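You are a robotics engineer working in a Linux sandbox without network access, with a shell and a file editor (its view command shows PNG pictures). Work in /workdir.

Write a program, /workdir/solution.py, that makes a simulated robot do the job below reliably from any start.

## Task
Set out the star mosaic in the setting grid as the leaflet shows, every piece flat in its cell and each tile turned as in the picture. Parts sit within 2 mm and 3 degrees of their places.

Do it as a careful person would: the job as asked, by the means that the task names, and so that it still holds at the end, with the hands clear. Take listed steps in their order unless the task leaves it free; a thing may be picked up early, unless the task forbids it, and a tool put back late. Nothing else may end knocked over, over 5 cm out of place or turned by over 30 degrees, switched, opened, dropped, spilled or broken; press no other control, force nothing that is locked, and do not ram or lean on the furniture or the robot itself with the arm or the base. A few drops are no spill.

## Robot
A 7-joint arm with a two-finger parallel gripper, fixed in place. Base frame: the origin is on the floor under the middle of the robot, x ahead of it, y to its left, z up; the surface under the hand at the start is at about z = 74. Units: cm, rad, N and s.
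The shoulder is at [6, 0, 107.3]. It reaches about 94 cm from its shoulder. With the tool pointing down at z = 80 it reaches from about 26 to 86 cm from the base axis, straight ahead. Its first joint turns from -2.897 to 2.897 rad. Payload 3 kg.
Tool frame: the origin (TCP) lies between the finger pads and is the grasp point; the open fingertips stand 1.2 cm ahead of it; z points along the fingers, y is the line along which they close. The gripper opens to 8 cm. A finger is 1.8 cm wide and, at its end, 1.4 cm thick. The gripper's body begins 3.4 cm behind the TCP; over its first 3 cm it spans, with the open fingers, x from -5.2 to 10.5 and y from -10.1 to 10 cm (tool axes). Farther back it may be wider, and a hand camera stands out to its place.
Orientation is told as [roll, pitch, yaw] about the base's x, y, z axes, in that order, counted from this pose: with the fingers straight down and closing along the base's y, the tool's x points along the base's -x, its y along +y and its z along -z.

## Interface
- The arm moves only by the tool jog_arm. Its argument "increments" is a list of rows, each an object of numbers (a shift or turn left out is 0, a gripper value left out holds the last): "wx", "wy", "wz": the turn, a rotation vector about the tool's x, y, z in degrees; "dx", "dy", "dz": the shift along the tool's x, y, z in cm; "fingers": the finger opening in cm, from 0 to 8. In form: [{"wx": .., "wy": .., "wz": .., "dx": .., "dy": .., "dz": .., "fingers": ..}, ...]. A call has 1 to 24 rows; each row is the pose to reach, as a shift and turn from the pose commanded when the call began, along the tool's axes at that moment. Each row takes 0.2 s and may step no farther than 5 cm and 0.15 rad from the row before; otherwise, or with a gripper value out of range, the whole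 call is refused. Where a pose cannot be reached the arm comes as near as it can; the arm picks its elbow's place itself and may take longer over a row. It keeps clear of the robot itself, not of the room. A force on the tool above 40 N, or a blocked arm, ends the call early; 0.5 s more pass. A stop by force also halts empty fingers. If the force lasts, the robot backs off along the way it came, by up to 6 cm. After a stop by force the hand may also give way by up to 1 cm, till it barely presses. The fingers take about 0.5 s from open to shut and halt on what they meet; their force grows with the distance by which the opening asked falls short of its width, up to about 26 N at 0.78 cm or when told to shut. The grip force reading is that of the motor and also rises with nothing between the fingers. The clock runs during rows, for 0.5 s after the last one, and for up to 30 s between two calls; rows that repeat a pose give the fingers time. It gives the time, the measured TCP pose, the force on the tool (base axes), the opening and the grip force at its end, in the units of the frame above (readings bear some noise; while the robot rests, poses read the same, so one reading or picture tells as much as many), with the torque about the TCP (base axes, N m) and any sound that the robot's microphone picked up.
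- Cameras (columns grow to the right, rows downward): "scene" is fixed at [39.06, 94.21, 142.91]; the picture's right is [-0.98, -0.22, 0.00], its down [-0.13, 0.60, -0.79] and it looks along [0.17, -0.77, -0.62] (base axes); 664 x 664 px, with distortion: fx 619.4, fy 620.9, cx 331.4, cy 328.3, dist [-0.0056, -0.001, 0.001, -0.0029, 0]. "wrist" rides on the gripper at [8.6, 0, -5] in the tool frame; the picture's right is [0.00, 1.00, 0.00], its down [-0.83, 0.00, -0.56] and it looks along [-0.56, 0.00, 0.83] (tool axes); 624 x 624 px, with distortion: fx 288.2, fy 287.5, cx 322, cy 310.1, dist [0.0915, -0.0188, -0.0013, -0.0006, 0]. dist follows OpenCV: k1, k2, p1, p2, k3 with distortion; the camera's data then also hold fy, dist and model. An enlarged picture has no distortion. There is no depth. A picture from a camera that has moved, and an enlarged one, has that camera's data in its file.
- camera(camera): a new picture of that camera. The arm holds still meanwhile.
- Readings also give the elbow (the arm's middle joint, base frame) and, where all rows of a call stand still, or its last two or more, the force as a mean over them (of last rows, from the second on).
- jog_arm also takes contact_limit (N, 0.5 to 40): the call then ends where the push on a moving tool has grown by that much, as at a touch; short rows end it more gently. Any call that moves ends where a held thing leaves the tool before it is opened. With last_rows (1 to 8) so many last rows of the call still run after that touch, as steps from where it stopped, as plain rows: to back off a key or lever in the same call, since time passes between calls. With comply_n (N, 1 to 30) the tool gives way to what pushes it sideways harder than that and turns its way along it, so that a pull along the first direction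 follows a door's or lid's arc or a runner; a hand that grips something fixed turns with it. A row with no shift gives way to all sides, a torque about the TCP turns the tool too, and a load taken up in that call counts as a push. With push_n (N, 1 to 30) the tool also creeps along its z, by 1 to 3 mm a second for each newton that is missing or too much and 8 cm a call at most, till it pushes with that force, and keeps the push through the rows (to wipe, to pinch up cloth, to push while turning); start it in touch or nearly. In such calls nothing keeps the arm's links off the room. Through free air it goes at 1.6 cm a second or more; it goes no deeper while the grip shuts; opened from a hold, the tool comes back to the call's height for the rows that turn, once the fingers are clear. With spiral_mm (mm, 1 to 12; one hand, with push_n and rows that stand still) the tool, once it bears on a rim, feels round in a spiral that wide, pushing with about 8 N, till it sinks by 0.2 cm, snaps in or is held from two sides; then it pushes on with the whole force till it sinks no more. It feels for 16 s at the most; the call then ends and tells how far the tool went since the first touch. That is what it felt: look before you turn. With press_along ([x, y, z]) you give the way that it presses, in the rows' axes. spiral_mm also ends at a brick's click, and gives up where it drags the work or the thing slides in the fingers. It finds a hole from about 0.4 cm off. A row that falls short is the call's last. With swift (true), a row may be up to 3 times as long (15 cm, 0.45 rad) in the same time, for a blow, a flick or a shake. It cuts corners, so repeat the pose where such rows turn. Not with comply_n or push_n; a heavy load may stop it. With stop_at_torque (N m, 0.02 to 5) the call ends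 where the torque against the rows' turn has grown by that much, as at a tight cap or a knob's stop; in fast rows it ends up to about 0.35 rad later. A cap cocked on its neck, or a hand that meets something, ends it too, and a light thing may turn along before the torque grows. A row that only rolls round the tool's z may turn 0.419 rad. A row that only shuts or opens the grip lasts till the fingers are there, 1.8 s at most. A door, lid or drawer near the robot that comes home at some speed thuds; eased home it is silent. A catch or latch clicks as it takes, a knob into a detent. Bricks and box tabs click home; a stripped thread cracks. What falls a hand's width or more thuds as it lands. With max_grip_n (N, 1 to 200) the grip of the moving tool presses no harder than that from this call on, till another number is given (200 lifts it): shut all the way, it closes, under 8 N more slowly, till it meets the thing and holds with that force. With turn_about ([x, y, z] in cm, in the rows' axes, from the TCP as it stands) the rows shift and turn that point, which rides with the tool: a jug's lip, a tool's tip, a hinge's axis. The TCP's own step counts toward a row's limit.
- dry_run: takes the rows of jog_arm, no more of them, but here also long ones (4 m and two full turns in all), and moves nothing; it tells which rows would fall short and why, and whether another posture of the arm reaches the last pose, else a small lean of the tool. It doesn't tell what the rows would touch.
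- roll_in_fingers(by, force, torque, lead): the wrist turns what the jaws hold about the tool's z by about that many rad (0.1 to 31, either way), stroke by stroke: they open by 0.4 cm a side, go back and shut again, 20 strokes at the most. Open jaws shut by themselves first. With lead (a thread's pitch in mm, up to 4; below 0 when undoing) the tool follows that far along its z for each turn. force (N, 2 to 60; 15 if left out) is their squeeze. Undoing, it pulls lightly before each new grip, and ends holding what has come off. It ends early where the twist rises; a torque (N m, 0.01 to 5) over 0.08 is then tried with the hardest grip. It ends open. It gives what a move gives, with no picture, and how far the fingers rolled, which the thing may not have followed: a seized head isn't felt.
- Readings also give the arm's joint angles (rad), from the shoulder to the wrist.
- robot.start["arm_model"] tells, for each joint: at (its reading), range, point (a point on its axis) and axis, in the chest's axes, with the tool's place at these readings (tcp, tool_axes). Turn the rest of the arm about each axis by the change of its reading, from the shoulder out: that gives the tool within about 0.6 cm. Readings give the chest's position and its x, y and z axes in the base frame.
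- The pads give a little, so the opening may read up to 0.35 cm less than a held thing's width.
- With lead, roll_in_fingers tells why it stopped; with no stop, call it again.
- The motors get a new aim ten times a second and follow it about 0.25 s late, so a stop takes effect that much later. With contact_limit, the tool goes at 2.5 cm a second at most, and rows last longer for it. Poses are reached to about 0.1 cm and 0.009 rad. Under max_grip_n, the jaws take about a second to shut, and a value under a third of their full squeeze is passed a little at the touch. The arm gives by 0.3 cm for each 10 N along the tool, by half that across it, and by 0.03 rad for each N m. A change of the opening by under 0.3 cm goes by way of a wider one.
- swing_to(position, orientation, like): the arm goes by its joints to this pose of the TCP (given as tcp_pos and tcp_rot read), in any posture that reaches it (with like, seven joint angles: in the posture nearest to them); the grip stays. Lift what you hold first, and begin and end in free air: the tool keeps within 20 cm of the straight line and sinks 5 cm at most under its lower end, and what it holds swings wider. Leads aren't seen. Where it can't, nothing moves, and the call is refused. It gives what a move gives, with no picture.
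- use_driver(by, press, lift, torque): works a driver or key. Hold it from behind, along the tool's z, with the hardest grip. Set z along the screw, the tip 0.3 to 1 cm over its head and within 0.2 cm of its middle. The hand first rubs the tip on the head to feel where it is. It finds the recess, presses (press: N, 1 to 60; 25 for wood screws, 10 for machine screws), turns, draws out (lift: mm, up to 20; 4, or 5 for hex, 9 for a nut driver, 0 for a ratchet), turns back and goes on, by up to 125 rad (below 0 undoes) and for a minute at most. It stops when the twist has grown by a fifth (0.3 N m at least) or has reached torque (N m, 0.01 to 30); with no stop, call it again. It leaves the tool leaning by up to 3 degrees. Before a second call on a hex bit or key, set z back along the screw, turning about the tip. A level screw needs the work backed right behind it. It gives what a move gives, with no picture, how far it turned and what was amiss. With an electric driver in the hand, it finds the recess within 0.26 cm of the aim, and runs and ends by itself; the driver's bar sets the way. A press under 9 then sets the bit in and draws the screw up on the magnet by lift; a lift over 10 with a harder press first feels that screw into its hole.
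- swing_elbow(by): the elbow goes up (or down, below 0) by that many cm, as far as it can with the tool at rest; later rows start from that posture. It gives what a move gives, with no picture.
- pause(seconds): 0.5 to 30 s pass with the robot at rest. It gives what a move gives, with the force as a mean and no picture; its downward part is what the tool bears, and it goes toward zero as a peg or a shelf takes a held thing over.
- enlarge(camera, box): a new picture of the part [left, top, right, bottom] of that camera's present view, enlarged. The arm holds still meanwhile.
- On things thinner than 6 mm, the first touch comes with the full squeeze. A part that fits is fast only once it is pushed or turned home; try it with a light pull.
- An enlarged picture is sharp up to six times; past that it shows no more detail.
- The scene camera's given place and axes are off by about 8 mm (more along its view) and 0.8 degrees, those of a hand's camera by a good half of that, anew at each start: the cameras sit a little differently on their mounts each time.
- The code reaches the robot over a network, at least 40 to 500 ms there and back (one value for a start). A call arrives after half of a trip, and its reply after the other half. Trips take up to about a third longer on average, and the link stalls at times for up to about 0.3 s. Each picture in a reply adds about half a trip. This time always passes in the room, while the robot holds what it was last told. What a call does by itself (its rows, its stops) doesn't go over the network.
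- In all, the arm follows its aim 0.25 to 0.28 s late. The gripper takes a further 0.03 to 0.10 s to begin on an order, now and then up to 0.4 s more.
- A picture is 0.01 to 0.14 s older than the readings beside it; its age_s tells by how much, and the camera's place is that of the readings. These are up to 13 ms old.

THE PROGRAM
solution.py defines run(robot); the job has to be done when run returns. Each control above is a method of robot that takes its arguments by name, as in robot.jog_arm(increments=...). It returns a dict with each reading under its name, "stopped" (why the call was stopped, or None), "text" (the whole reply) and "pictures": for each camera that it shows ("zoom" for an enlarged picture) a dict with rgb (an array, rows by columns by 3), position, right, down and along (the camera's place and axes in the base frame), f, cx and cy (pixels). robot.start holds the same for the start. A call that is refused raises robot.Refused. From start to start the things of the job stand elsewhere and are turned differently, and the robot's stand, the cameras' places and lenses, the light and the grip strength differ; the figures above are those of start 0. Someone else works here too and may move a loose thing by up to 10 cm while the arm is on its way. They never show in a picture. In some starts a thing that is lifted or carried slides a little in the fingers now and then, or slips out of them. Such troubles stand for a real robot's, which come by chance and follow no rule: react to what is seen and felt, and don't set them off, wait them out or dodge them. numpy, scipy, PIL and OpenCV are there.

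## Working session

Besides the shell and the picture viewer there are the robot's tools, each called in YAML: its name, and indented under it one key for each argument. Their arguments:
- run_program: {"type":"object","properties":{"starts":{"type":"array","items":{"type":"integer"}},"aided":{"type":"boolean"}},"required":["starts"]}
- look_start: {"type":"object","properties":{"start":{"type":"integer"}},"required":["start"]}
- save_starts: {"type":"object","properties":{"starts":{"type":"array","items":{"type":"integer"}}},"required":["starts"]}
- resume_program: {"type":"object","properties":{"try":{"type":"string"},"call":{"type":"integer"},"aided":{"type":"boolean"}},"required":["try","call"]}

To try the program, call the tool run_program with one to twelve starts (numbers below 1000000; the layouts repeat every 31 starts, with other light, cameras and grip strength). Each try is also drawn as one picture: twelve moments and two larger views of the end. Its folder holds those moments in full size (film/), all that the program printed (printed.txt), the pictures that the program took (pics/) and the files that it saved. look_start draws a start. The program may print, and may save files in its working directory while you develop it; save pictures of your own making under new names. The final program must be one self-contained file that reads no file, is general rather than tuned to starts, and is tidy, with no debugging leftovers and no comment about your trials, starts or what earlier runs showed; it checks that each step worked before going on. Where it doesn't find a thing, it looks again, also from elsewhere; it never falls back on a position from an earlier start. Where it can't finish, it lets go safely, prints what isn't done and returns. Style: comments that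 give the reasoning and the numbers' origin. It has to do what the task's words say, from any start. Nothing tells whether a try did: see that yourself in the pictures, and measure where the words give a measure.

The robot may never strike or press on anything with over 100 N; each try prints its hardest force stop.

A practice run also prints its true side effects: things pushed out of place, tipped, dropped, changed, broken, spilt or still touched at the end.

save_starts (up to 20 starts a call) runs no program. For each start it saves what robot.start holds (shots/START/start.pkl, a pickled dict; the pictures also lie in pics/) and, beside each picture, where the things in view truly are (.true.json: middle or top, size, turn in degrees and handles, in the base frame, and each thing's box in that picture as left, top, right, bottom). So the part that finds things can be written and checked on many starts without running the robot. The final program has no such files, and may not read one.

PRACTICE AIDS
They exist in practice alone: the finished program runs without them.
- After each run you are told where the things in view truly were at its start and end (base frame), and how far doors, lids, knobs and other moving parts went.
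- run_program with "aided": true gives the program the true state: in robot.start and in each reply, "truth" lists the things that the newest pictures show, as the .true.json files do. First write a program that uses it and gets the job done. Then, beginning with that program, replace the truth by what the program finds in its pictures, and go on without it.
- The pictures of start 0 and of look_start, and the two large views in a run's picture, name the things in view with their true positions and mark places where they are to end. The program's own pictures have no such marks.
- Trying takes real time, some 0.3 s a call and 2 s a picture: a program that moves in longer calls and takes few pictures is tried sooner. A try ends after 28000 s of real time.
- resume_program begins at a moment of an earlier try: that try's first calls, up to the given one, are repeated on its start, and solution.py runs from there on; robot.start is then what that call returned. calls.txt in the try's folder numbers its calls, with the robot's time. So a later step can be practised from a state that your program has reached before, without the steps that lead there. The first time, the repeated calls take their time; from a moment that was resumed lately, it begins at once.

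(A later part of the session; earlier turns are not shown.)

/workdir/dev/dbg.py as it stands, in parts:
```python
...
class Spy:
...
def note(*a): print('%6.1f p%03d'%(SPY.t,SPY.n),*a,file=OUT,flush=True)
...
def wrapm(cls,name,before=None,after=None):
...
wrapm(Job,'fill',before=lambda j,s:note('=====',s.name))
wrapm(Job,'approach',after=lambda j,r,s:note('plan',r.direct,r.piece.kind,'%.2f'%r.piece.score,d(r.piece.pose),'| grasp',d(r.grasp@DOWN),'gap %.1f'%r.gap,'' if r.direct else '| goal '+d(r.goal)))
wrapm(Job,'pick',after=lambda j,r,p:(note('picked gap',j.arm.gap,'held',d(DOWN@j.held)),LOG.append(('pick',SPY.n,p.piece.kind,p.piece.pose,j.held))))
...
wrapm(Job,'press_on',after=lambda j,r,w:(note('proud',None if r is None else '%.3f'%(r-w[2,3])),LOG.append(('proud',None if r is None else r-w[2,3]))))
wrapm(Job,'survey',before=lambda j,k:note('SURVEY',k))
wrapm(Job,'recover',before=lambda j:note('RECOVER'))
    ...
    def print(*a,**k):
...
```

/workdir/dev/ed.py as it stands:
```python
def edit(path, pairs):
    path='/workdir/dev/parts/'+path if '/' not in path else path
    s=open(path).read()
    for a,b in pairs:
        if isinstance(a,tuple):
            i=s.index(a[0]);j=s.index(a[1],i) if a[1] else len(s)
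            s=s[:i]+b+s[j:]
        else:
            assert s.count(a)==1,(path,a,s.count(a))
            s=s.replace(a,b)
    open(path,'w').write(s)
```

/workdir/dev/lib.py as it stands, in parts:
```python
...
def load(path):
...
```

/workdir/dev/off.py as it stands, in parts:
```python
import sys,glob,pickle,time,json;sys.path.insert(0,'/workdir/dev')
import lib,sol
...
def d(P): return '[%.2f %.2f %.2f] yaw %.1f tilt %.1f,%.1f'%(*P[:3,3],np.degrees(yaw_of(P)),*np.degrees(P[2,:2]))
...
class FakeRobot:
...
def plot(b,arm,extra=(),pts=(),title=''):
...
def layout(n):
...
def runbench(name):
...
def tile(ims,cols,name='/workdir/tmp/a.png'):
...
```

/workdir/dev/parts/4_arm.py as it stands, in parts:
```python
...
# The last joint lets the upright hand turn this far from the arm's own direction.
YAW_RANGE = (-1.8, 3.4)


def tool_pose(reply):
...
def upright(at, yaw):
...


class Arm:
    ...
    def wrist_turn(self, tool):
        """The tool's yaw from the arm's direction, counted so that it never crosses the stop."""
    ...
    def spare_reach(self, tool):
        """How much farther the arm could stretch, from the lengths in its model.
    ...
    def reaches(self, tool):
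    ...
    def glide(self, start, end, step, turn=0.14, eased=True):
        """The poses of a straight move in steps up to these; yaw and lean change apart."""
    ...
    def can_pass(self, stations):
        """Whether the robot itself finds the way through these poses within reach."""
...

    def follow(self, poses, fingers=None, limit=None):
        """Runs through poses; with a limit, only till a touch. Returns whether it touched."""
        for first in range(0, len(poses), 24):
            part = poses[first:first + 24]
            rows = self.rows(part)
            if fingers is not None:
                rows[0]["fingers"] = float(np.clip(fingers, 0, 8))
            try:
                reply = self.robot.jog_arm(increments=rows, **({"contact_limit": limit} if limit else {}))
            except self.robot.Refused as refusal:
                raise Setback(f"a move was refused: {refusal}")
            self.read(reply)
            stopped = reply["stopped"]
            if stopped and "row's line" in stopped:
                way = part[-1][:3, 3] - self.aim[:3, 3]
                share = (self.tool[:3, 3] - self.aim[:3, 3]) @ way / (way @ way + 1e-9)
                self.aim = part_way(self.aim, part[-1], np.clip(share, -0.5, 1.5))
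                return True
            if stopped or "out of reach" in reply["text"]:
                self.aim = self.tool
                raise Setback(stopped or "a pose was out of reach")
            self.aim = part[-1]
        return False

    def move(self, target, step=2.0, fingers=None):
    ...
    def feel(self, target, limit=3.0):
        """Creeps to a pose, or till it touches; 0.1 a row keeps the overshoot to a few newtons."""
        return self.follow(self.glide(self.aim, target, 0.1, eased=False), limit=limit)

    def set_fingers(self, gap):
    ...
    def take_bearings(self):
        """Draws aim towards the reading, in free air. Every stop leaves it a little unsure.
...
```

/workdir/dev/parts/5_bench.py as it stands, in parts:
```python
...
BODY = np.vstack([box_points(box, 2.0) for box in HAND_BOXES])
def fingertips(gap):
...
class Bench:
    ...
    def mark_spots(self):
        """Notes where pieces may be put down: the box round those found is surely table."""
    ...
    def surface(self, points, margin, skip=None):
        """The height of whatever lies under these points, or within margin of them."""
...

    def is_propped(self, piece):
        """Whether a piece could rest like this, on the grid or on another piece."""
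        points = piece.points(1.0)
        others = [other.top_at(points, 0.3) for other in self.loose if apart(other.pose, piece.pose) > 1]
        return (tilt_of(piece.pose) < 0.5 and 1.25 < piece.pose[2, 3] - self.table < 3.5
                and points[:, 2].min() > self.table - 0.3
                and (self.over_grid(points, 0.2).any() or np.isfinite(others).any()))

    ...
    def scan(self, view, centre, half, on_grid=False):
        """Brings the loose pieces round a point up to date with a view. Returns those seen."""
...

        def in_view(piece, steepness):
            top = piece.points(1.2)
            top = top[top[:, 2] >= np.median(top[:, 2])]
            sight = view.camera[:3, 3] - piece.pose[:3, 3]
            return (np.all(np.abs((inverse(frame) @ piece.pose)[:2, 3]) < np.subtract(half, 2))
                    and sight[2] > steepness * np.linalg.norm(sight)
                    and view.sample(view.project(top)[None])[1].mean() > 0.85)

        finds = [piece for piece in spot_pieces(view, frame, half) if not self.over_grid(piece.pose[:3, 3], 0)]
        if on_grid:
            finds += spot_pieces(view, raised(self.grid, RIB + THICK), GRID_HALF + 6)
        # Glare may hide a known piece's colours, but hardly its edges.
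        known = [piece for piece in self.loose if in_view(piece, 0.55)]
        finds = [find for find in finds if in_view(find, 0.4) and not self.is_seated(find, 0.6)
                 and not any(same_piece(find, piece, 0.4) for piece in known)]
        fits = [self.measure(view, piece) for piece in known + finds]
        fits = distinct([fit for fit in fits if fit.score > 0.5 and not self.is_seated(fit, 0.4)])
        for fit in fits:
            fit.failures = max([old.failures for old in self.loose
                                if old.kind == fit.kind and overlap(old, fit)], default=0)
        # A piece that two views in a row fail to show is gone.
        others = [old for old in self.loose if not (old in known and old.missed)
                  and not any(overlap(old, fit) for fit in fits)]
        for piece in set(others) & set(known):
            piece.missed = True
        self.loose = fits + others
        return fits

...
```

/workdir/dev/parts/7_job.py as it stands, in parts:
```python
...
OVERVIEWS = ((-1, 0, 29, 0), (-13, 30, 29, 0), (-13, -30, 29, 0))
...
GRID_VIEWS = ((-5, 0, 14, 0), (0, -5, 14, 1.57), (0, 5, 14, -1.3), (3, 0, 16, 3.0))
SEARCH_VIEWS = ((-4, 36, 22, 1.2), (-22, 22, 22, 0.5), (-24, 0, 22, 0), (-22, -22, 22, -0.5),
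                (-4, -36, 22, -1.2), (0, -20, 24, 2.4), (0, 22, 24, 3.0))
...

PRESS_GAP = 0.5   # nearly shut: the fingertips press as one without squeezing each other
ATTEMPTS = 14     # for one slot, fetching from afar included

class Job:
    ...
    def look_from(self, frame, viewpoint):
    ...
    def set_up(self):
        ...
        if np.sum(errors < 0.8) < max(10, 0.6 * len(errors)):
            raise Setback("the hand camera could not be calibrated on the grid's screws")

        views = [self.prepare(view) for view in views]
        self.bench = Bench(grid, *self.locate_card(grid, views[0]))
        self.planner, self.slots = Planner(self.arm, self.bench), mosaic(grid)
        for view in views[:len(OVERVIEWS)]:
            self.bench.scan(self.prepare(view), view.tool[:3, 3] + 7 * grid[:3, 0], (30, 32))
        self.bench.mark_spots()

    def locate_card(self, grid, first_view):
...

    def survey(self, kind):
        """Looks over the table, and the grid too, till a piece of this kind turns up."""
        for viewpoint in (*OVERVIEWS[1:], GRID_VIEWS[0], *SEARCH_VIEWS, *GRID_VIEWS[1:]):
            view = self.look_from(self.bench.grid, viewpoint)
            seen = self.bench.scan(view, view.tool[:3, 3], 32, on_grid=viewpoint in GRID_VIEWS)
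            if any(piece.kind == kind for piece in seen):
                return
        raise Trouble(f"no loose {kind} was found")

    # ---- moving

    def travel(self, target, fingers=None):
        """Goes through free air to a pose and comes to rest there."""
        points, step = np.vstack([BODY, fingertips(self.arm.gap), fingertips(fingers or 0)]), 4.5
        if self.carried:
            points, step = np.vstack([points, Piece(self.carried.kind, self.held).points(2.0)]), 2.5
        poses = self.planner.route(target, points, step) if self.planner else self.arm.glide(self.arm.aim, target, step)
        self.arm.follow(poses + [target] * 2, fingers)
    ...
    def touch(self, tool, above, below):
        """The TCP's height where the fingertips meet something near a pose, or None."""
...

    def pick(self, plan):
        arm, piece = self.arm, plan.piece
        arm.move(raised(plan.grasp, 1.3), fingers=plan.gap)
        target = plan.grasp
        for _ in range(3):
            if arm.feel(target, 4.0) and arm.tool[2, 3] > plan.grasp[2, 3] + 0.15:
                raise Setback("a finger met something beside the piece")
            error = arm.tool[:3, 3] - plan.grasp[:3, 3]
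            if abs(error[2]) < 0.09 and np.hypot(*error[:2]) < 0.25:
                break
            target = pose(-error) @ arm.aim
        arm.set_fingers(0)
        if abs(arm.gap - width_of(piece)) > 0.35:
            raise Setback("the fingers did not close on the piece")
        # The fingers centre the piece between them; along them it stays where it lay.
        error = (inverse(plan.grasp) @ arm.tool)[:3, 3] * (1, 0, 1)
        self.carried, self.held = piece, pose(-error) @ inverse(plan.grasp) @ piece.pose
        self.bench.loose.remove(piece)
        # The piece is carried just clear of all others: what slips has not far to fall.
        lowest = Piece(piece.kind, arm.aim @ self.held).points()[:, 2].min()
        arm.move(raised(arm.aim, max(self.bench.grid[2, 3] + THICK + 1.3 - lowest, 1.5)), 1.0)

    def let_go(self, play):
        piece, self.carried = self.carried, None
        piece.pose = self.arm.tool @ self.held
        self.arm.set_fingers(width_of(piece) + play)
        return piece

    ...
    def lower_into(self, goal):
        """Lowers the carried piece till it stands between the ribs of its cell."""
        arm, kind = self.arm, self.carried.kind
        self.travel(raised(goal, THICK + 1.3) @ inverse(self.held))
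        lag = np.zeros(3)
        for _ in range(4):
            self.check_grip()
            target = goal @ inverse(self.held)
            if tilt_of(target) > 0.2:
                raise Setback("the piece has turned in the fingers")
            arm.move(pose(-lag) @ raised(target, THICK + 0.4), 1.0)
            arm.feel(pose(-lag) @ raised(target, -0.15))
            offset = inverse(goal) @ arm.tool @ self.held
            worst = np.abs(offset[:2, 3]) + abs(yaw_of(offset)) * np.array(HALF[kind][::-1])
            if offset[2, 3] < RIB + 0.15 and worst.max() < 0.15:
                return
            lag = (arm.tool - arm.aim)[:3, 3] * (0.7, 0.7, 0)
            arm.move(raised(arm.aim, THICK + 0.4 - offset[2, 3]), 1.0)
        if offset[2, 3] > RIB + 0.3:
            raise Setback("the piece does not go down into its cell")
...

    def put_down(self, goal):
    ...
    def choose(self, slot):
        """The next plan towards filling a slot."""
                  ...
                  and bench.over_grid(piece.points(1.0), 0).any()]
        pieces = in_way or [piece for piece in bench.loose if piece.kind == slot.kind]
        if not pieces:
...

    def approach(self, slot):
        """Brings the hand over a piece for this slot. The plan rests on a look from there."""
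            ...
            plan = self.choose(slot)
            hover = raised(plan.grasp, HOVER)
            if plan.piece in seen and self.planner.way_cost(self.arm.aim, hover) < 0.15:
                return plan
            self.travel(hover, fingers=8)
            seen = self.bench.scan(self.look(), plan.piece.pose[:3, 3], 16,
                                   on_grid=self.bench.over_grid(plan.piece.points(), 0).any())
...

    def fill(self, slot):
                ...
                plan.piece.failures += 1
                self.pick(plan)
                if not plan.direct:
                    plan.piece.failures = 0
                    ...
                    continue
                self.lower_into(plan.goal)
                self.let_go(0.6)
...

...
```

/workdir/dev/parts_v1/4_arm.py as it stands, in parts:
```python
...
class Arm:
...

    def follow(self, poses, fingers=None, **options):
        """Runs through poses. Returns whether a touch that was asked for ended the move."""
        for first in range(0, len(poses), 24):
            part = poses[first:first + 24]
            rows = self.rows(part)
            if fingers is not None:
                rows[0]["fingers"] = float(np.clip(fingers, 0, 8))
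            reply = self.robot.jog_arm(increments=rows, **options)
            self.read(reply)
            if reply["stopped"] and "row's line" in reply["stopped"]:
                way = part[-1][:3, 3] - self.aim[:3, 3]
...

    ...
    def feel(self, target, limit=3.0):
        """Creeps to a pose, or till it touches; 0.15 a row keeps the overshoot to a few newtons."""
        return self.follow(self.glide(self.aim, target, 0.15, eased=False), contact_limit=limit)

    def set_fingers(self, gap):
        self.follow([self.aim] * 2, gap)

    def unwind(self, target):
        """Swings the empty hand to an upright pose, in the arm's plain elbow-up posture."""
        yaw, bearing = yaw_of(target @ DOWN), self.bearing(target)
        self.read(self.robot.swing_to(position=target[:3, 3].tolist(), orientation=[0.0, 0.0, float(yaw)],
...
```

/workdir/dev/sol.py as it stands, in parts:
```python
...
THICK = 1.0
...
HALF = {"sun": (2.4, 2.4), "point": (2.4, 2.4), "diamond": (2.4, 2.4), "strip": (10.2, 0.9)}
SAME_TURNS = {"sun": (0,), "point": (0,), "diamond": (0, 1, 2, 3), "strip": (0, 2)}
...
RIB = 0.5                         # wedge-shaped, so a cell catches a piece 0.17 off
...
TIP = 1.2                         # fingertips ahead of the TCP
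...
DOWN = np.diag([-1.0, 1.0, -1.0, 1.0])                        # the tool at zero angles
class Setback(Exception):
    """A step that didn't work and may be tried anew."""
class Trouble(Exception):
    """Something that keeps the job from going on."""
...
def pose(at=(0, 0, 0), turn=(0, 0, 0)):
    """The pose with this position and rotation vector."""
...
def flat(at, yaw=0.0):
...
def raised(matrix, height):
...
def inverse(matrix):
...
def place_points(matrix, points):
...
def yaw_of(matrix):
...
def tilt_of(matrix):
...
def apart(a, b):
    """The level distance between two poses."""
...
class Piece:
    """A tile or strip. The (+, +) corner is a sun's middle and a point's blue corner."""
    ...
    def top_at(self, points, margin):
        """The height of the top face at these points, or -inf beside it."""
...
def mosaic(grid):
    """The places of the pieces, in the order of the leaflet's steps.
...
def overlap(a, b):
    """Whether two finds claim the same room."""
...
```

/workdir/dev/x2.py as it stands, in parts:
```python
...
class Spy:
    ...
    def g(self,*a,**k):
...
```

View /workdir/tmp/a.png

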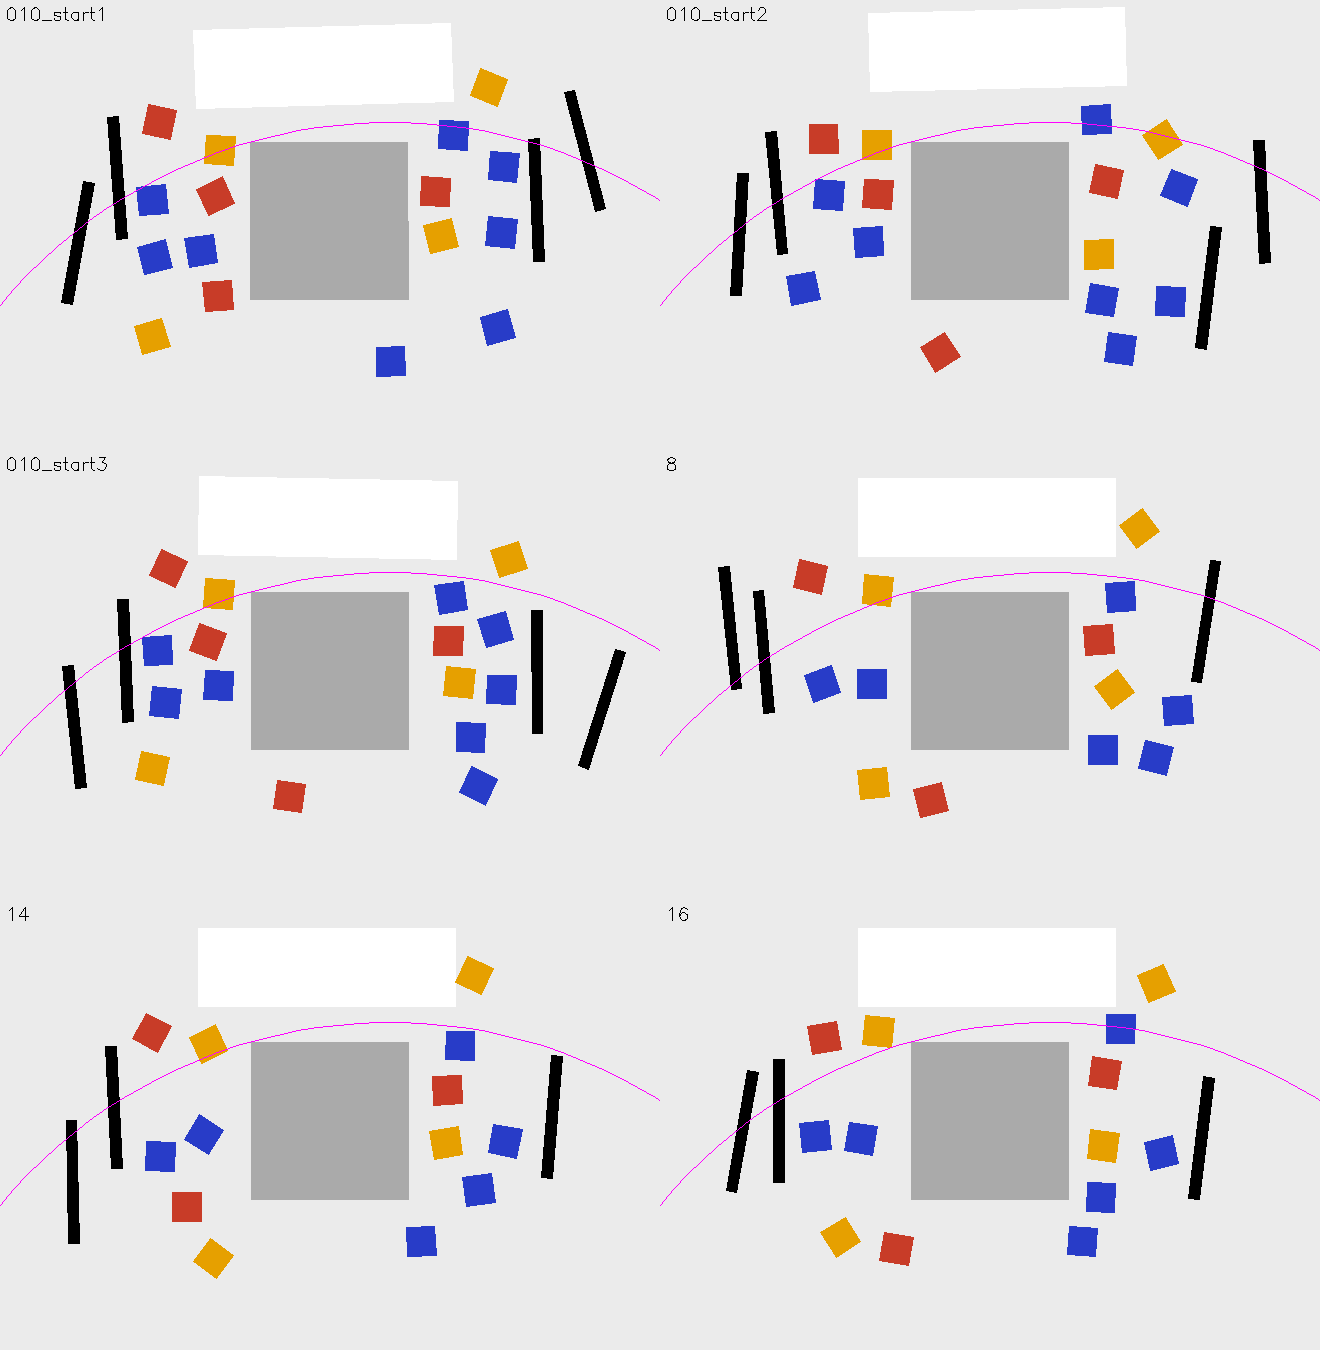

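```bash
cd /workdir; cp -r dev/parts dev/parts_v2; cat > dev/parts/6_plan.py <<'EOF'
# ---------------------------------------------------------------- choosing grasps

# The hand meets a piece at the pose tool, its fingers open to gap, and takes it to the pose
# goal. The deed is to "set" it in its slot, or to "carry" or "slide" it to a handier spot.
Plan = namedtuple("Plan", "deed piece tool gap goal")

HOVER = 5.5       # from this high a whole strip and a tile's neighbours are in view
PRESS_GAP = 0.5   # nearly shut: the fingertips press as one without squeezing each other
# How deep the fingertips grip. Resting on the neighbours they then hold a piece level with
# the ribs' tops. The lesser depth gets hold of a piece that sits between ribs.
PINCHES = (0.6, 0.38)


def width_of(piece):
    return 2 * HALF[piece.kind][1]


def grasp_pose(piece, quarter, offset, depth):
    """The tool across a piece. The hand camera is on the side of negative offsets."""
    return piece.pose @ flat((0, 0, 0), quarter * np.pi / 2) @ upright((offset, 0, TIP - depth), 0)


def tool_at_goal(plan):
    return plan.goal @ inverse(plan.piece.pose) @ plan.tool


def ranked(entries):
    """The items of (cost, item) pairs, cheapest first."""
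    return [item for _, item in sorted(entries, key=lambda entry: entry[0])]


def level_way(angle):
    return np.array([np.cos(angle), np.sin(angle), 0.0])


class Planner:
    """Finds moves that the arm reaches and that leave room for fingers and hand."""

    def __init__(self, arm, bench):
        self.arm, self.bench = arm, bench

    def hand_cost(self, tool, skip=None):
        """Infinite where the hand can't be; more than 0 where its body comes near something."""
        room = self.bench.room([tool], BODY, 0.3, skip)[0] if self.arm.reaches(tool) else -1
        return np.inf if room < 0 else max(0.0, 2 - room)

    def way_cost(self, start, end):
        turn = self.arm.wrist_turn(start) - self.arm.wrist_turn(end)
        return 0.03 * apart(start, end) + 0.5 * abs(turn)

    def spare_over(self, where):
        return self.arm.spare_reach(upright(raised(where, TIP)[:3, 3], 0))

    def grasps(self, piece, offsets):
        """All workable grasps at these offsets from a piece's middle, as (cost, tool, gap)."""
        quarters = (0, 2) if piece.kind == "strip" else range(4)
        for quarter, offset, depth in itertools.product(quarters, offsets, PINCHES):
            tool = grasp_pose(piece, quarter, offset, depth)
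            cost = self.hand_cost(tool) + 2 * self.way_cost(self.arm.aim, tool)
            if np.isinf(cost) or not self.arm.reaches(raised(tool, HOVER)):
                continue
            # After each failure another side of the piece is favoured.
            cost += piece.failures * (3 + 2 * ((quarter + piece.failures) % 2))
            cost += 2 * abs(offset) / HALF[piece.kind][0] - 15 * depth
            for play, margin, tight in ((1.2, 0.3, 0), (0.8, 0.15, 2), (0.5, 0.05, 6)):
                gap = width_of(piece) + play
                if self.bench.room([tool], fingertips(gap), margin, piece)[0] > 0.04:
                    yield cost + tight, tool, gap
                    break

    def direct(self, pieces, slot):
        """The best plan that takes one of these pieces straight to a slot, or None."""
        plans = []
        for piece in pieces:
            # Gripped 1 cm off its middle, a strip has both ends in the camera's view.
            grasps = self.grasps(piece, (-1.0 if piece.kind == "strip" else 0.0,))
            for (cost, tool, gap), turn in itertools.product(grasps, SAME_TURNS[slot.kind]):
                plan = Plan("set", piece, tool, gap, slot.pose @ flat((0, 0, 0), turn * np.pi / 2))
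                end = tool_at_goal(plan)
                # With no neighbour under the fingers the piece goes right down.
                held_up = self.bench.room([end], fingertips(width_of(piece)), 0, piece)[0] < -0.2
                cost += self.hand_cost(end, piece) + self.way_cost(tool, end) + 1.5 * held_up
                if np.isfinite(cost):
                    plans.append((cost, plan))
        return next(iter(ranked(plans)), None)

    def first_passable(self, plans, lift):
        """The first of these plans whose way the robot itself finds within reach, or None."""
        for plan in itertools.islice(plans, 12):
            end = tool_at_goal(plan)
            if self.arm.can_pass([raised(plan.tool, HOVER), plan.tool, raised(end, lift), end]):
                return plan
        return None

    def carry(self, pieces):
        """The best plan that carries one of these pieces to a handier spot, or None."""
        grasps = []
        for piece in pieces:
            # The whole width of the fingers stays on the piece.
            offsets = np.linspace(-1, 1, 7) * (HALF[piece.kind][0] - 1.0)
            grasps += [(cost, (piece, tool, gap)) for cost, tool, gap in self.grasps(piece, offsets)]
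        plans = (Plan("carry", piece, tool, gap, goal) for piece, tool, gap in ranked(grasps)[:12]
                 for goal in self.goals(piece, tool))
        return self.first_passable(plans, 3)

    def goals(self, piece, tool):
        """The best few spots, with finger room all round, for a piece that is held like this."""
        bench, held, goals = self.bench, inverse(piece.pose) @ tool, []
        for turn in (0.0, -0.4, 0.4, -0.8, 0.8, -1.57, 1.57):
            yaw = yaw_of(piece.pose) + turn
            patch = Piece(piece.kind, flat((0, 0, 0), yaw)).points(2.0)
            covered = bench.surface(bench.spots[:, None] + patch, 2.6, piece) > bench.table
            for spot in bench.spots[~covered.any(1)]:
                goal = flat(spot, yaw)
                spare = self.spare_over(goal)
                if spare > 2 and apart(goal, piece.pose) > 3:
                    # The outer 12 cm of the reach are kept free for pieces that are slid in.
                    cost = self.way_cost(tool, goal @ held) + abs(turn) + 0.3 * max(0, 12 - spare)
                    goals.append((cost, goal))
        fitting = (goal for goal in ranked(goals) if np.isfinite(self.hand_cost(goal @ held, piece)))
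        return itertools.islice(fitting, 0, 12, 4)

    def awkwardness(self, piece, where):
        """How ill a piece would lie here: the reach that lacks, plus 3 with no finger room."""
        there = Piece(piece.kind, where)
        tools = [grasp_pose(there, quarter, 0, PINCHES[0])
                 for quarter in range(1 if piece.kind == "strip" else 2)]
        room = self.bench.room(tools, fingertips(width_of(piece) + 1.2), 0.5, piece)
        return max(0.0, 2.5 - self.spare_over(where)) + 3 * (room.max() < 0)

    def slide_goal(self, piece):
        """The best place to which a piece can slide over bare table, as (gain, pose)."""
        bench, points, now = self.bench, piece.points(0.8), self.awkwardness(piece, piece.pose)
        # What is close by already does not bar a slide away from it.
        points = points[bench.surface(points, 0.5, piece) <= bench.table]
        goals = [(0.0, piece.pose)]
        for angle in yaw_of(piece.pose) + np.arange(24) * np.pi / 12:
            for distance in range(1, SLIDE + 1):
                shift = distance * level_way(angle)
                goal = pose(shift) @ piece.pose
                if (bench.surface(points + shift, 0.5, piece).max(initial=0) > bench.table
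                        or np.linalg.norm(bench.spots - goal[:3, 3], axis=1).min() > 4):
                    break
                # A strip follows best along its length.
                across = abs(shift @ piece.pose[:3, 1]) * (piece.kind == "strip")
                gain = now - self.awkwardness(piece, goal) - 0.1 * distance - 0.3 * across
                goals.append((gain, goal))
        return max(goals, key=lambda entry: entry[0])

    def slide(self, pieces):
        """The best plan that slides one of these pieces to a handier spot, or None.

        Fingertips that press on its top take a piece along, however the hand is turned,
        and a hand that leans outwards reaches 10 cm farther than an upright one.
        """
        plans, tips = [], fingertips(PRESS_GAP)
        for piece in filter(self.bench.lies_flat, pieces):
            gain, goal = self.slide_goal(piece)
            if gain < 0.7:
                continue
            bearing = self.arm.bearing(piece.pose)
            # The fingertips press on the near side, 1.1 inside a tile's edge.
            near = -level_way(bearing) @ piece.pose[:3, :3]
            spot = place_points(piece.pose, near * ((3, 0, 0) if piece.kind == "strip" else 1.3))
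            for lean, aside, yaw in itertools.product(np.arange(0, 0.8, 0.125), (0, -0.4, 0.4),
                                                      np.arange(-1.5, 3.2, 0.75)):
                tool = pose(turn=lean * level_way(bearing + aside - np.pi / 2))
                tool = tool @ upright((0, 0, 0), bearing + yaw)
                ends = place_points(tool, tips)
                tool = pose(spot - ends[ends[:, 2] < ends[:, 2].min() + 0.05].mean(0)) @ tool
                plan = Plan("slide", piece, tool, PRESS_GAP, goal)
                cost = (sum(map(self.hand_cost, (tool, raised(tool, HOVER), tool_at_goal(plan)))) / 2
                        + 2 * self.way_cost(self.arm.aim, tool) + 3 * lean + abs(aside) - gain
                        + 2 * max(0, 1.5 - self.arm.spare_reach(tool))
                        + piece.failures * (3 + np.sin(2 * yaw + 2 * piece.failures)))
                if np.isfinite(cost):
                    plans.append((cost, plan))
        return self.first_passable(ranked(plans), 0)

    def route(self, end, points, step):
        """Poses to end that keep points of the tool clear, drawing back or up if need be."""
        start, routes = self.arm.aim, []
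        needed = min(0.8, *self.bench.room([start, end], points, 0.5)) - 0.05
        for back, up in ((0, 0), (0, 1.2), (3, 0), (7, 0), (7, 2), (12, 2), (12, 6), (18, 12)):
            shift = pose(-back * self.bench.grid[:3, 0] + (0, 0, up))
            stations = [start, shift @ start, shift @ end, end] if back or up else [start, end]
            poses = [p for a, b in zip(stations, stations[1:]) for p in self.arm.glide(a, b, step)]
            room = self.bench.room(poses, points, 0.5).min()
            if room >= needed:
                return poses
            routes.append((-room, poses))
        return ranked(routes)[0]


EOF
python - <<'EOF'
import sys;sys.path.insert(0,'/workdir/dev')
from ed import edit
edit('4_arm.py',[
("YAW_RANGE = (-1.8, 3.4)\n","YAW_RANGE = (-1.8, 3.4)\nSLIDE = 13   # the longest slide: it has to fit into one call\n"),
(('    def follow(self','            except self.robot.Refused as refusal:\n                raise Setback(f"a move'),
'''    def follow(self, poses, fingers=None, **options):
        """Runs through poses. Returns whether a touch ended that, under a contact limit."""
        for first in range(0, len(poses), 24):
            part = poses[first:first + 24]
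            rows = self.rows(part)
            if fingers is not None:
                rows[0]["fingers"] = float(np.clip(fingers, 0, 8))
            try:
                reply = self.robot.jog_arm(increments=rows, **options)
'''),
("eased=False), limit=limit)\n",'''eased=False), contact_limit=limit)

    def drag(self, shift):
        """Shifts the fingertips sideways while they bear down with 4 N on what they touch."""
        poses = [self.aim] * 2 + self.glide(self.aim, pose(shift) @ self.aim, SLIDE / 21.5, eased=False)
        self.follow(poses, push_n=4, press_along=(-self.aim[2, :3]).tolist())
        self.aim = self.tool
'''),
])
edit('5_bench.py',[
("    def is_propped(self, piece):",'''    def lies_flat(self, piece):
        return abs(piece.pose[2, 3] - self.table - THICK) < 0.1 and tilt_of(piece.pose) < 0.02

    def neighbours(self, pieces):
        """The other loose pieces that leave no finger room beside these."""
        return [other for other in self.loose if other not in pieces and any(
            np.isfinite(piece.top_at(other.points(1.0), 2.5)).any() for piece in pieces)]

    def is_propped(self, piece):'''),
("        def in_view(piece, steepness):","        def in_view(piece):"),
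("sight[2] > steepness * np","sight[2] > 0.45 * np"),
("in_view(piece, 0.55)","in_view(piece)"),
("in_view(find, 0.4)","in_view(find)"),
(("        # A piece that two views in a row","        self.loose = fits + others"),
'''        others = [old for old in self.loose if not any(overlap(old, fit) for fit in fits)]
        # A piece that two close views in a row fail to show is gone.
        for piece in set(others) & set(known):
            if np.linalg.norm((piece.pose - view.camera)[:3, 3]) < 25:
                if piece.missed:
                    others.remove(piece)
                piece.missed = True
'''),
])
edit('7_job.py',[
('PRESS_GAP = 0.5   # nearly shut: the fingertips press as one without squeezing each other\nATTEMPTS = 14     # for one slot, fetching from afar included','ATTEMPTS = 16   # for one slot, fetching from afar included'),
("        self.bench.mark_spots()\n","        self.survey(lambda: len(self.bench.loose) >= len(self.slots))\n        self.bench.mark_spots()\n"),
(("    def survey(self, kind):","    # ---- moving"),
'''    def survey(self, enough):
        """Looks over the table, and the grid too, till enough is found. Returns whether it is."""
        for viewpoint in (*SEARCH_VIEWS, *OVERVIEWS[1:], *GRID_VIEWS):
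            if enough():
                break
            view = self.look_from(self.bench.grid, viewpoint)
            self.bench.scan(view, view.tool[:3, 3], 32, on_grid=viewpoint in GRID_VIEWS)
        return enough()

'''),
(("    def pick(self, plan):","    def let_go("),
'''    def slide(self, plan):
        piece = plan.piece
        height = self.touch(plan.tool, 1.0, 0.5)
        if height is None or abs(height - plan.tool[2, 3]) > 0.4:
            raise Setback("the piece is not felt where it was seen")
        self.arm.drag((plan.goal - piece.pose)[:3, 3])
        piece.pose = plan.goal
        self.arm.move(raised(self.arm.aim, HOVER))
        self.arm.take_bearings()

    def pick(self, plan):
        arm, piece = self.arm, plan.piece
        arm.move(raised(plan.tool, 1.3), fingers=plan.gap)
        target = plan.tool
        for _ in range(3):
            if arm.feel(target, 4.0) and arm.tool[2, 3] > plan.tool[2, 3] + 0.25:
                raise Setback("a finger met something beside the piece")
            error = arm.tool[:3, 3] - plan.tool[:3, 3]
            if abs(error[2]) < 0.12 and np.hypot(*error[:2]) < 0.25:
                break
            target = pose(-error) @ arm.aim
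        arm.set_fingers(0)
        if abs(arm.gap - width_of(piece)) > 0.35:
            raise Setback("the fingers did not close on the piece")
        # The fingers centre the piece between them; along them it stays where it lay.
        error = (inverse(plan.tool) @ arm.tool)[:3, 3] * (1, 0, 1)
        self.carried, self.held = piece, pose(-error) @ inverse(plan.tool) @ piece.pose
        self.bench.loose.remove(piece)
        # The piece is carried just clear of all others: what slips has not far to fall.
        lowest = Piece(piece.kind, arm.aim @ self.held).points()[:, 2].min()
        arm.move(raised(arm.aim, max(self.bench.grid[2, 3] + THICK + 1.3 - lowest, 1.5)), 1.0)

'''),
("offset[2, 3] < RIB + 0.15 and","offset[2, 3] < RIB + 0.35 and"),
("offset[2, 3] > RIB + 0.3:","offset[2, 3] > RIB + 0.45:"),
(("        pieces = in_way or [piece","    def approach("),
'''        if not in_way and not self.survey(lambda: any(piece.kind == slot.kind for piece in bench.loose)):
            raise Trouble(f"no loose {slot.kind} was found")
        pieces = in_way or [piece for piece in bench.loose if piece.kind == slot.kind]
        fitting = [piece for piece in pieces if piece.kind == slot.kind and len(in_way) < 2]
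        plan, considered = self.planner.direct(fitting, slot), []
        # Where none can be set, one is brought to a handier spot, or else what hems them in.
        while pieces and not plan:
            plan = self.planner.slide(pieces) or self.planner.carry(pieces)
            considered += pieces
            pieces = bench.neighbours(considered)
        if not plan:
            raise Trouble(f"no {slot.kind} can be gripped")
        return plan

'''),
("hover = raised(plan.grasp, HOVER)","hover = raised(plan.tool, HOVER)"),
("            self.travel(hover, fingers=8)\n",'            self.travel(hover, fingers=plan.gap if plan.deed == "slide" else 8)\n'),
(("                self.pick(plan)\n                if not plan.direct","                self.lower_into(plan.goal)"),
'''                if plan.deed == "slide":
                    self.slide(plan)
                    continue
                self.pick(plan)
                if plan.deed == "carry":
                    self.put_down(plan.goal)
                    continue
'''),
])
edit('/workdir/dev/dbg.py',[
("note('plan',r.direct,r.piece.kind,'%.2f'%r.piece.score,d(r.piece.pose),'| grasp',d(r.grasp@DOWN),'gap %.1f'%r.gap,'' if r.direct else","note('plan',r.deed,r.piece.kind,'%.2f'%r.piece.score,d(r.piece.pose),'| grasp',d(r.tool@DOWN),'gap %.1f'%r.gap,'' if r.deed=='set' else"),
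("wrapm(Job,'survey',before=lambda j,k:note('SURVEY',k))","wrapm(Job,'survey',before=lambda j,k:k() or note('SURVEY'))\nwrapm(Arm,'can_pass',after=lambda a,r,s:r or note('cannot pass',*[d(p@DOWN) for p in s[1::2]]))"),
])
EOF
dev/build.sh
cat > tmp/p2.py <<'EOF'
import sys;sys.path.insert(0,'/workdir/dev')
from off import *
def sim(b,name):
    j=Job(FakeRobot());j.bench=b;b.mark_spots();j.planner=Planner(j.arm,b);j.slots=mosaic(b.grid);out=[];ims=[];tmax=0
    for s in j.slots:
        if not any(p.kind==s.kind for p in b.loose): continue
        for k in range(16):
            t=time.time()
            try: p=j.choose(s)
            except Trouble as e: out.append('FAIL '+str(e));ims.append(plot(b,j.arm,title=name+' FAIL'));print(name,*out,sep='\n   ');return ims
            tmax=max(tmax,time.time()-t)
            j.arm.aim=raised(tool_at_goal(p),HOVER)
            if p.deed=='set': b.loose.remove(p.piece);b.seated[s.name]=Piece(s.kind,s.pose);break
            out.append('%s: %s %s (%.0f,%.0f)->(%.0f,%.0f) lean %.2f turn %.1f sp %.1f room %.1f'%(s.kind,p.deed,p.piece.kind,*p.piece.pose[:2,3],*p.goal[:2,3],tilt_of(p.tool),j.arm.wrist_turn(p.tool),j.arm.spare_reach(p.tool),b.room([p.tool],BODY,.3)[0]))
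            ims.append(plot(b,j.arm,[Piece(p.piece.kind,p.goal)],[place_points(p.tool,BODY)],name+' '+p.deed))
            p.piece.pose=p.goal
        else: out.append('FAIL loop')
    print(name,'%.1fs'%tmax,*out,sep='\n   ');return ims
if __name__=='__main__':
  ims=[]
  for n in sys.argv[1:]: ims+=sim(runbench(n) if '_' in n else layout(int(n)),n)
  tile(ims[:8],2)
EOF
python tmp/p2.py 010_start1 010_start2 010_start3 8 14 16
```

```text
010_start1
   5.7s
   sun: slide sun (80,28)->(79,28) lean 0.00 turn 0.0 sp 1.5 room 4.3
   sun: slide sun (90,-17)->(85,-19) lean 0.50 turn 0.8 sp 1.4 room 0.8
   sun: slide sun (85,-19)->(84,-19) lean 0.25 turn 0.8 sp 2.6 room 3.3
   sun: carry sun (84,-19)->(64,-10) lean 0.00 turn -0.1 sp 0.6 room 4.0
   diamond: slide diamond (85,38)->(74,35) lean 0.62 turn 3.0 sp 1.6 room 3.2
   strip: slide strip (75,45)->(68,45) lean 0.25 turn -0.0 sp 2.6 room 3.7
   strip: slide strip (80,-32)->(75,-34) lean 0.13 turn -1.5 sp 1.4 room 4.2
010_start2
   2.8s
   sun: slide sun (81,29)->(79,28) lean 0.13 turn -1.5 sp 1.4 room 3.2
   point: slide point (85,-8)->(82,-9) lean 0.25 turn 3.0 sp 5.0 room 3.2
   diamond: slide diamond (82,38)->(74,36) lean 0.37 turn 0.0 sp 1.8 room 2.3
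   strip: slide strip (73,46)->(68,45) lean 0.13 turn -1.5 sp 1.7 room 3.9
010_start3
   sun: slide sun (87,-20)->(82,-16) lean 0.25 turn 0.0 sp 1.4 room 1.0
   sun: slide sun (81,29)->(79,28) lean 0.13 turn 0.0 sp 2.1 room 3.7
   sun: slide point (80,-10)->(81,-10) lean 0.00 turn 0.8 sp 5.6 room 4.3
   FAIL no sun can be gripped
8
   3.5s
   sun: slide sun (92,-15)->(80,-20) lean 0.75 turn 3.0 sp 2.4 room 0.6
   sun: slide sun (82,29)->(78,27) lean 0.25 turn 3.0 sp 3.5 room 3.4
   point: carry point (80,-12)->(70,-17) lean 0.00 turn 0.2 sp 3.9 room 3.7
   diamond: slide diamond (84,40)->(73,37) lean 0.62 turn -0.8 sp 1.2 room 0.7
   strip: slide strip (75,53)->(62,52) lean 0.50 turn 3.0 sp 1.3 room 3.1
   strip: slide strip (71,48)->(66,47) lean 0.13 turn 3.0 sp 2.2 room 4.4
14
   sun: slide sun (81,30)->(77,29) lean 0.13 turn 0.0 sp 1.4 room 4.1
   FAIL no sun can be gripped
16
   2.8s
   sun: slide sun (83,29)->(77,29) lean 0.25 turn 0.0 sp 2.3 room 2.4
   sun: slide sun (91,-18)->(80,-19) lean 0.63 turn 3.0 sp 1.8 room 0.7
   point: slide point (84,-12)->(82,-10) lean 0.00 turn 0.0 sp 2.3 room 4.3
   point: carry point (82,-10)->(67,-9) lean 0.00 turn 0.1 sp 2.5 room 3.7
   diamond: slide diamond (82,38)->(75,34) lean 0.38 turn 0.0 sp 1.7 room 2.3
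```

View /workdir/tmp/a.png

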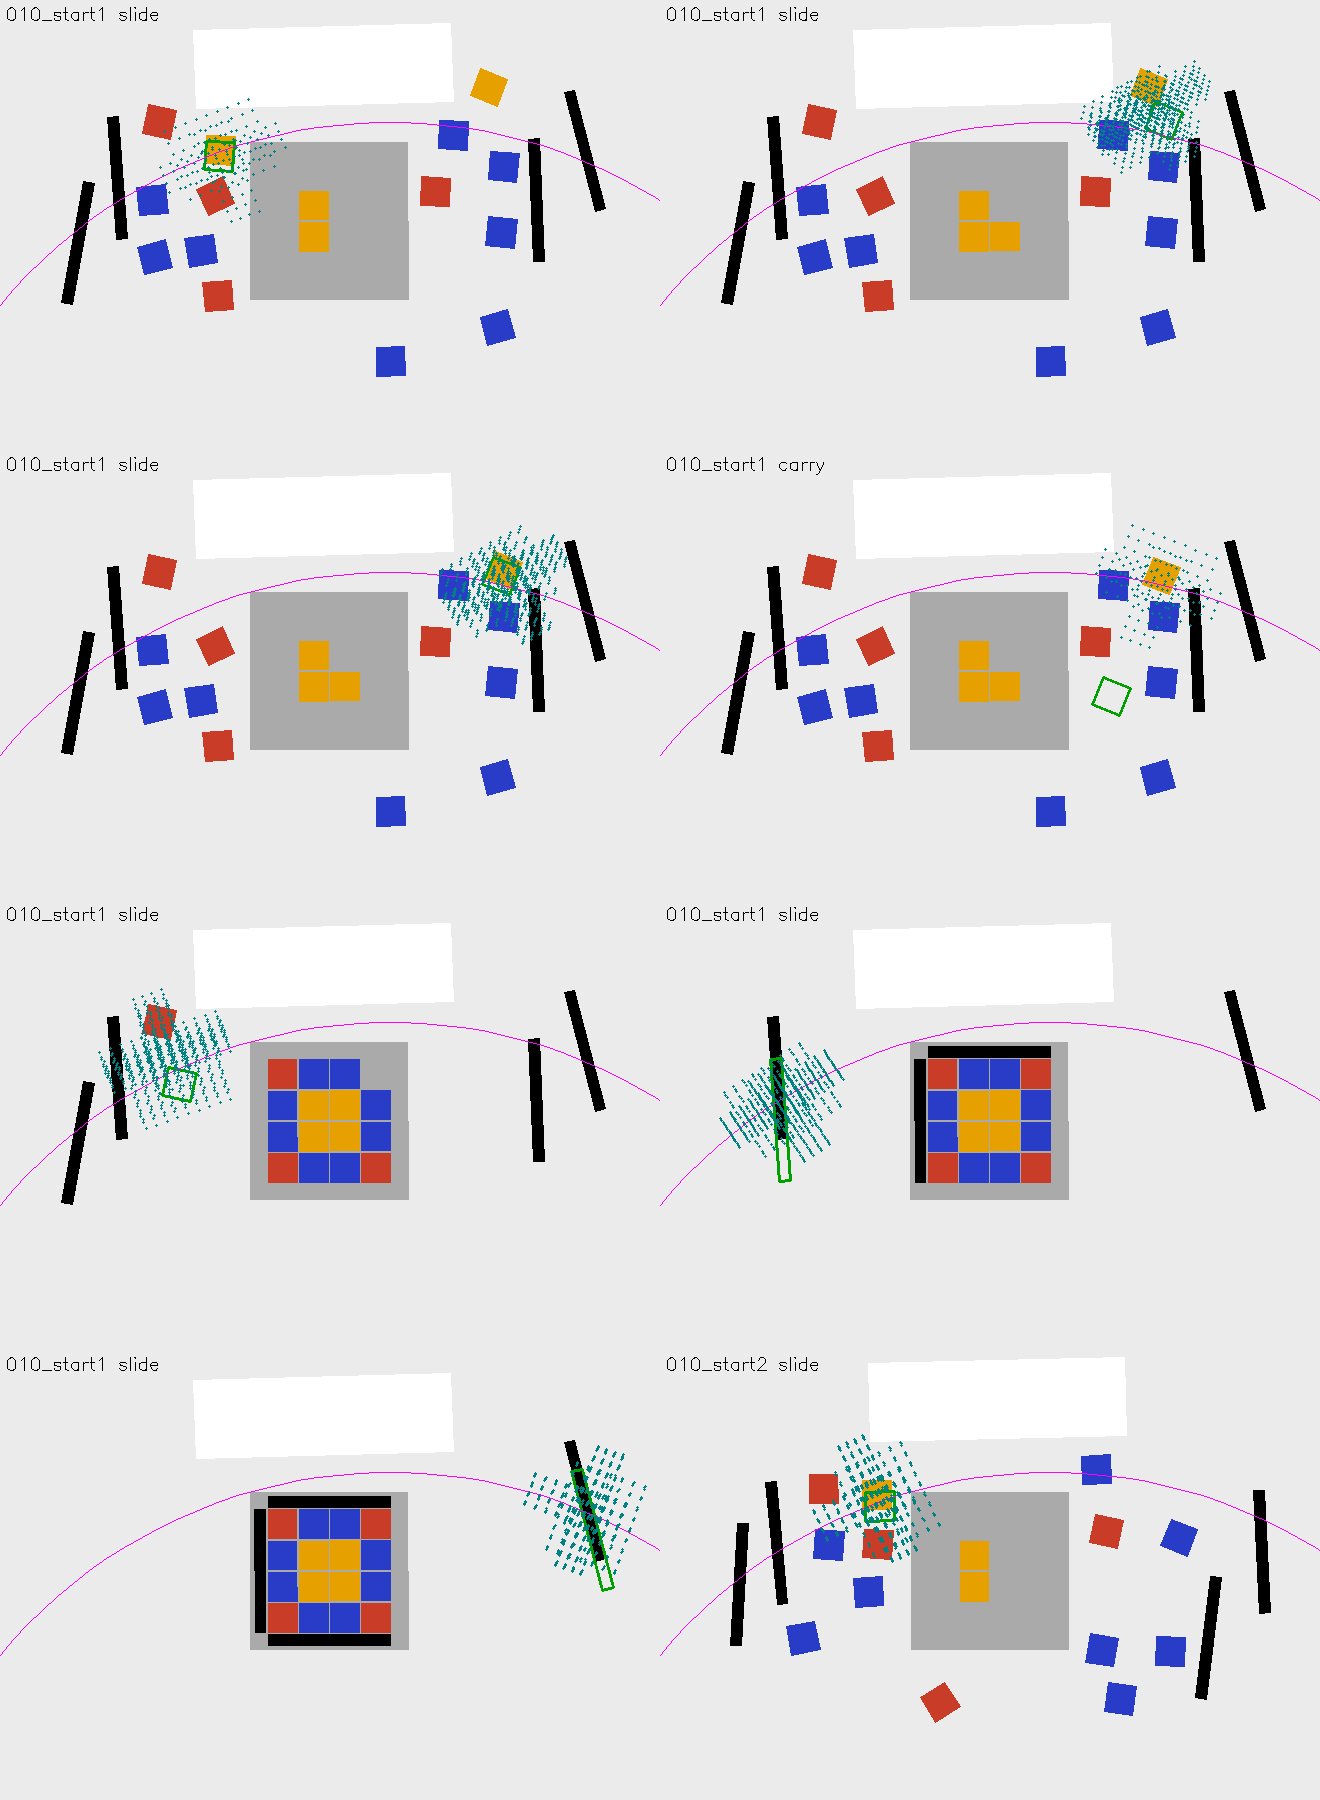

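```bash
cd /workdir; python tmp/p2.py 010_start3 14 >/dev/null; cat > tmp/p3.py <<'EOF'
import sys;sys.path.insert(0,'/workdir/dev')
from off import *
b=layout(14);j=Job(FakeRobot());j.bench=b;b.mark_spots();pl=Planner(j.arm,b)
p=max(b.loose,key=lambda p:p.pose[0,3]);print(d(p.pose));g=pl.slide_goal(p);print(g[0],d(g[1]))
EOF
python tmp/p3.py; python - <<'EOF'
import json,glob
for n in (1,7,8,11,14,16):
    for f in glob.glob(f'/workdir/shots/{n}/pics/*scene*.true.json'):
        t=json.load(open(f));t=t['things'] if isinstance(t,dict) else t
        print(n,[(x['name'],x['centre'],x.get('size'),x.get('yaw')) for x in t if 'tile' not in x['name'] and 'strip' not in x['name']])
EOF
```

```text
[92.40 -14.10 75.00] yaw -116.0 tilt 0.0,0.0
12.216712542053553 [80.11 -18.33 75.00] yaw -116.0 tilt 0.0,0.0
1 []
7 []
8 []
11 []
14 []
16 []
```

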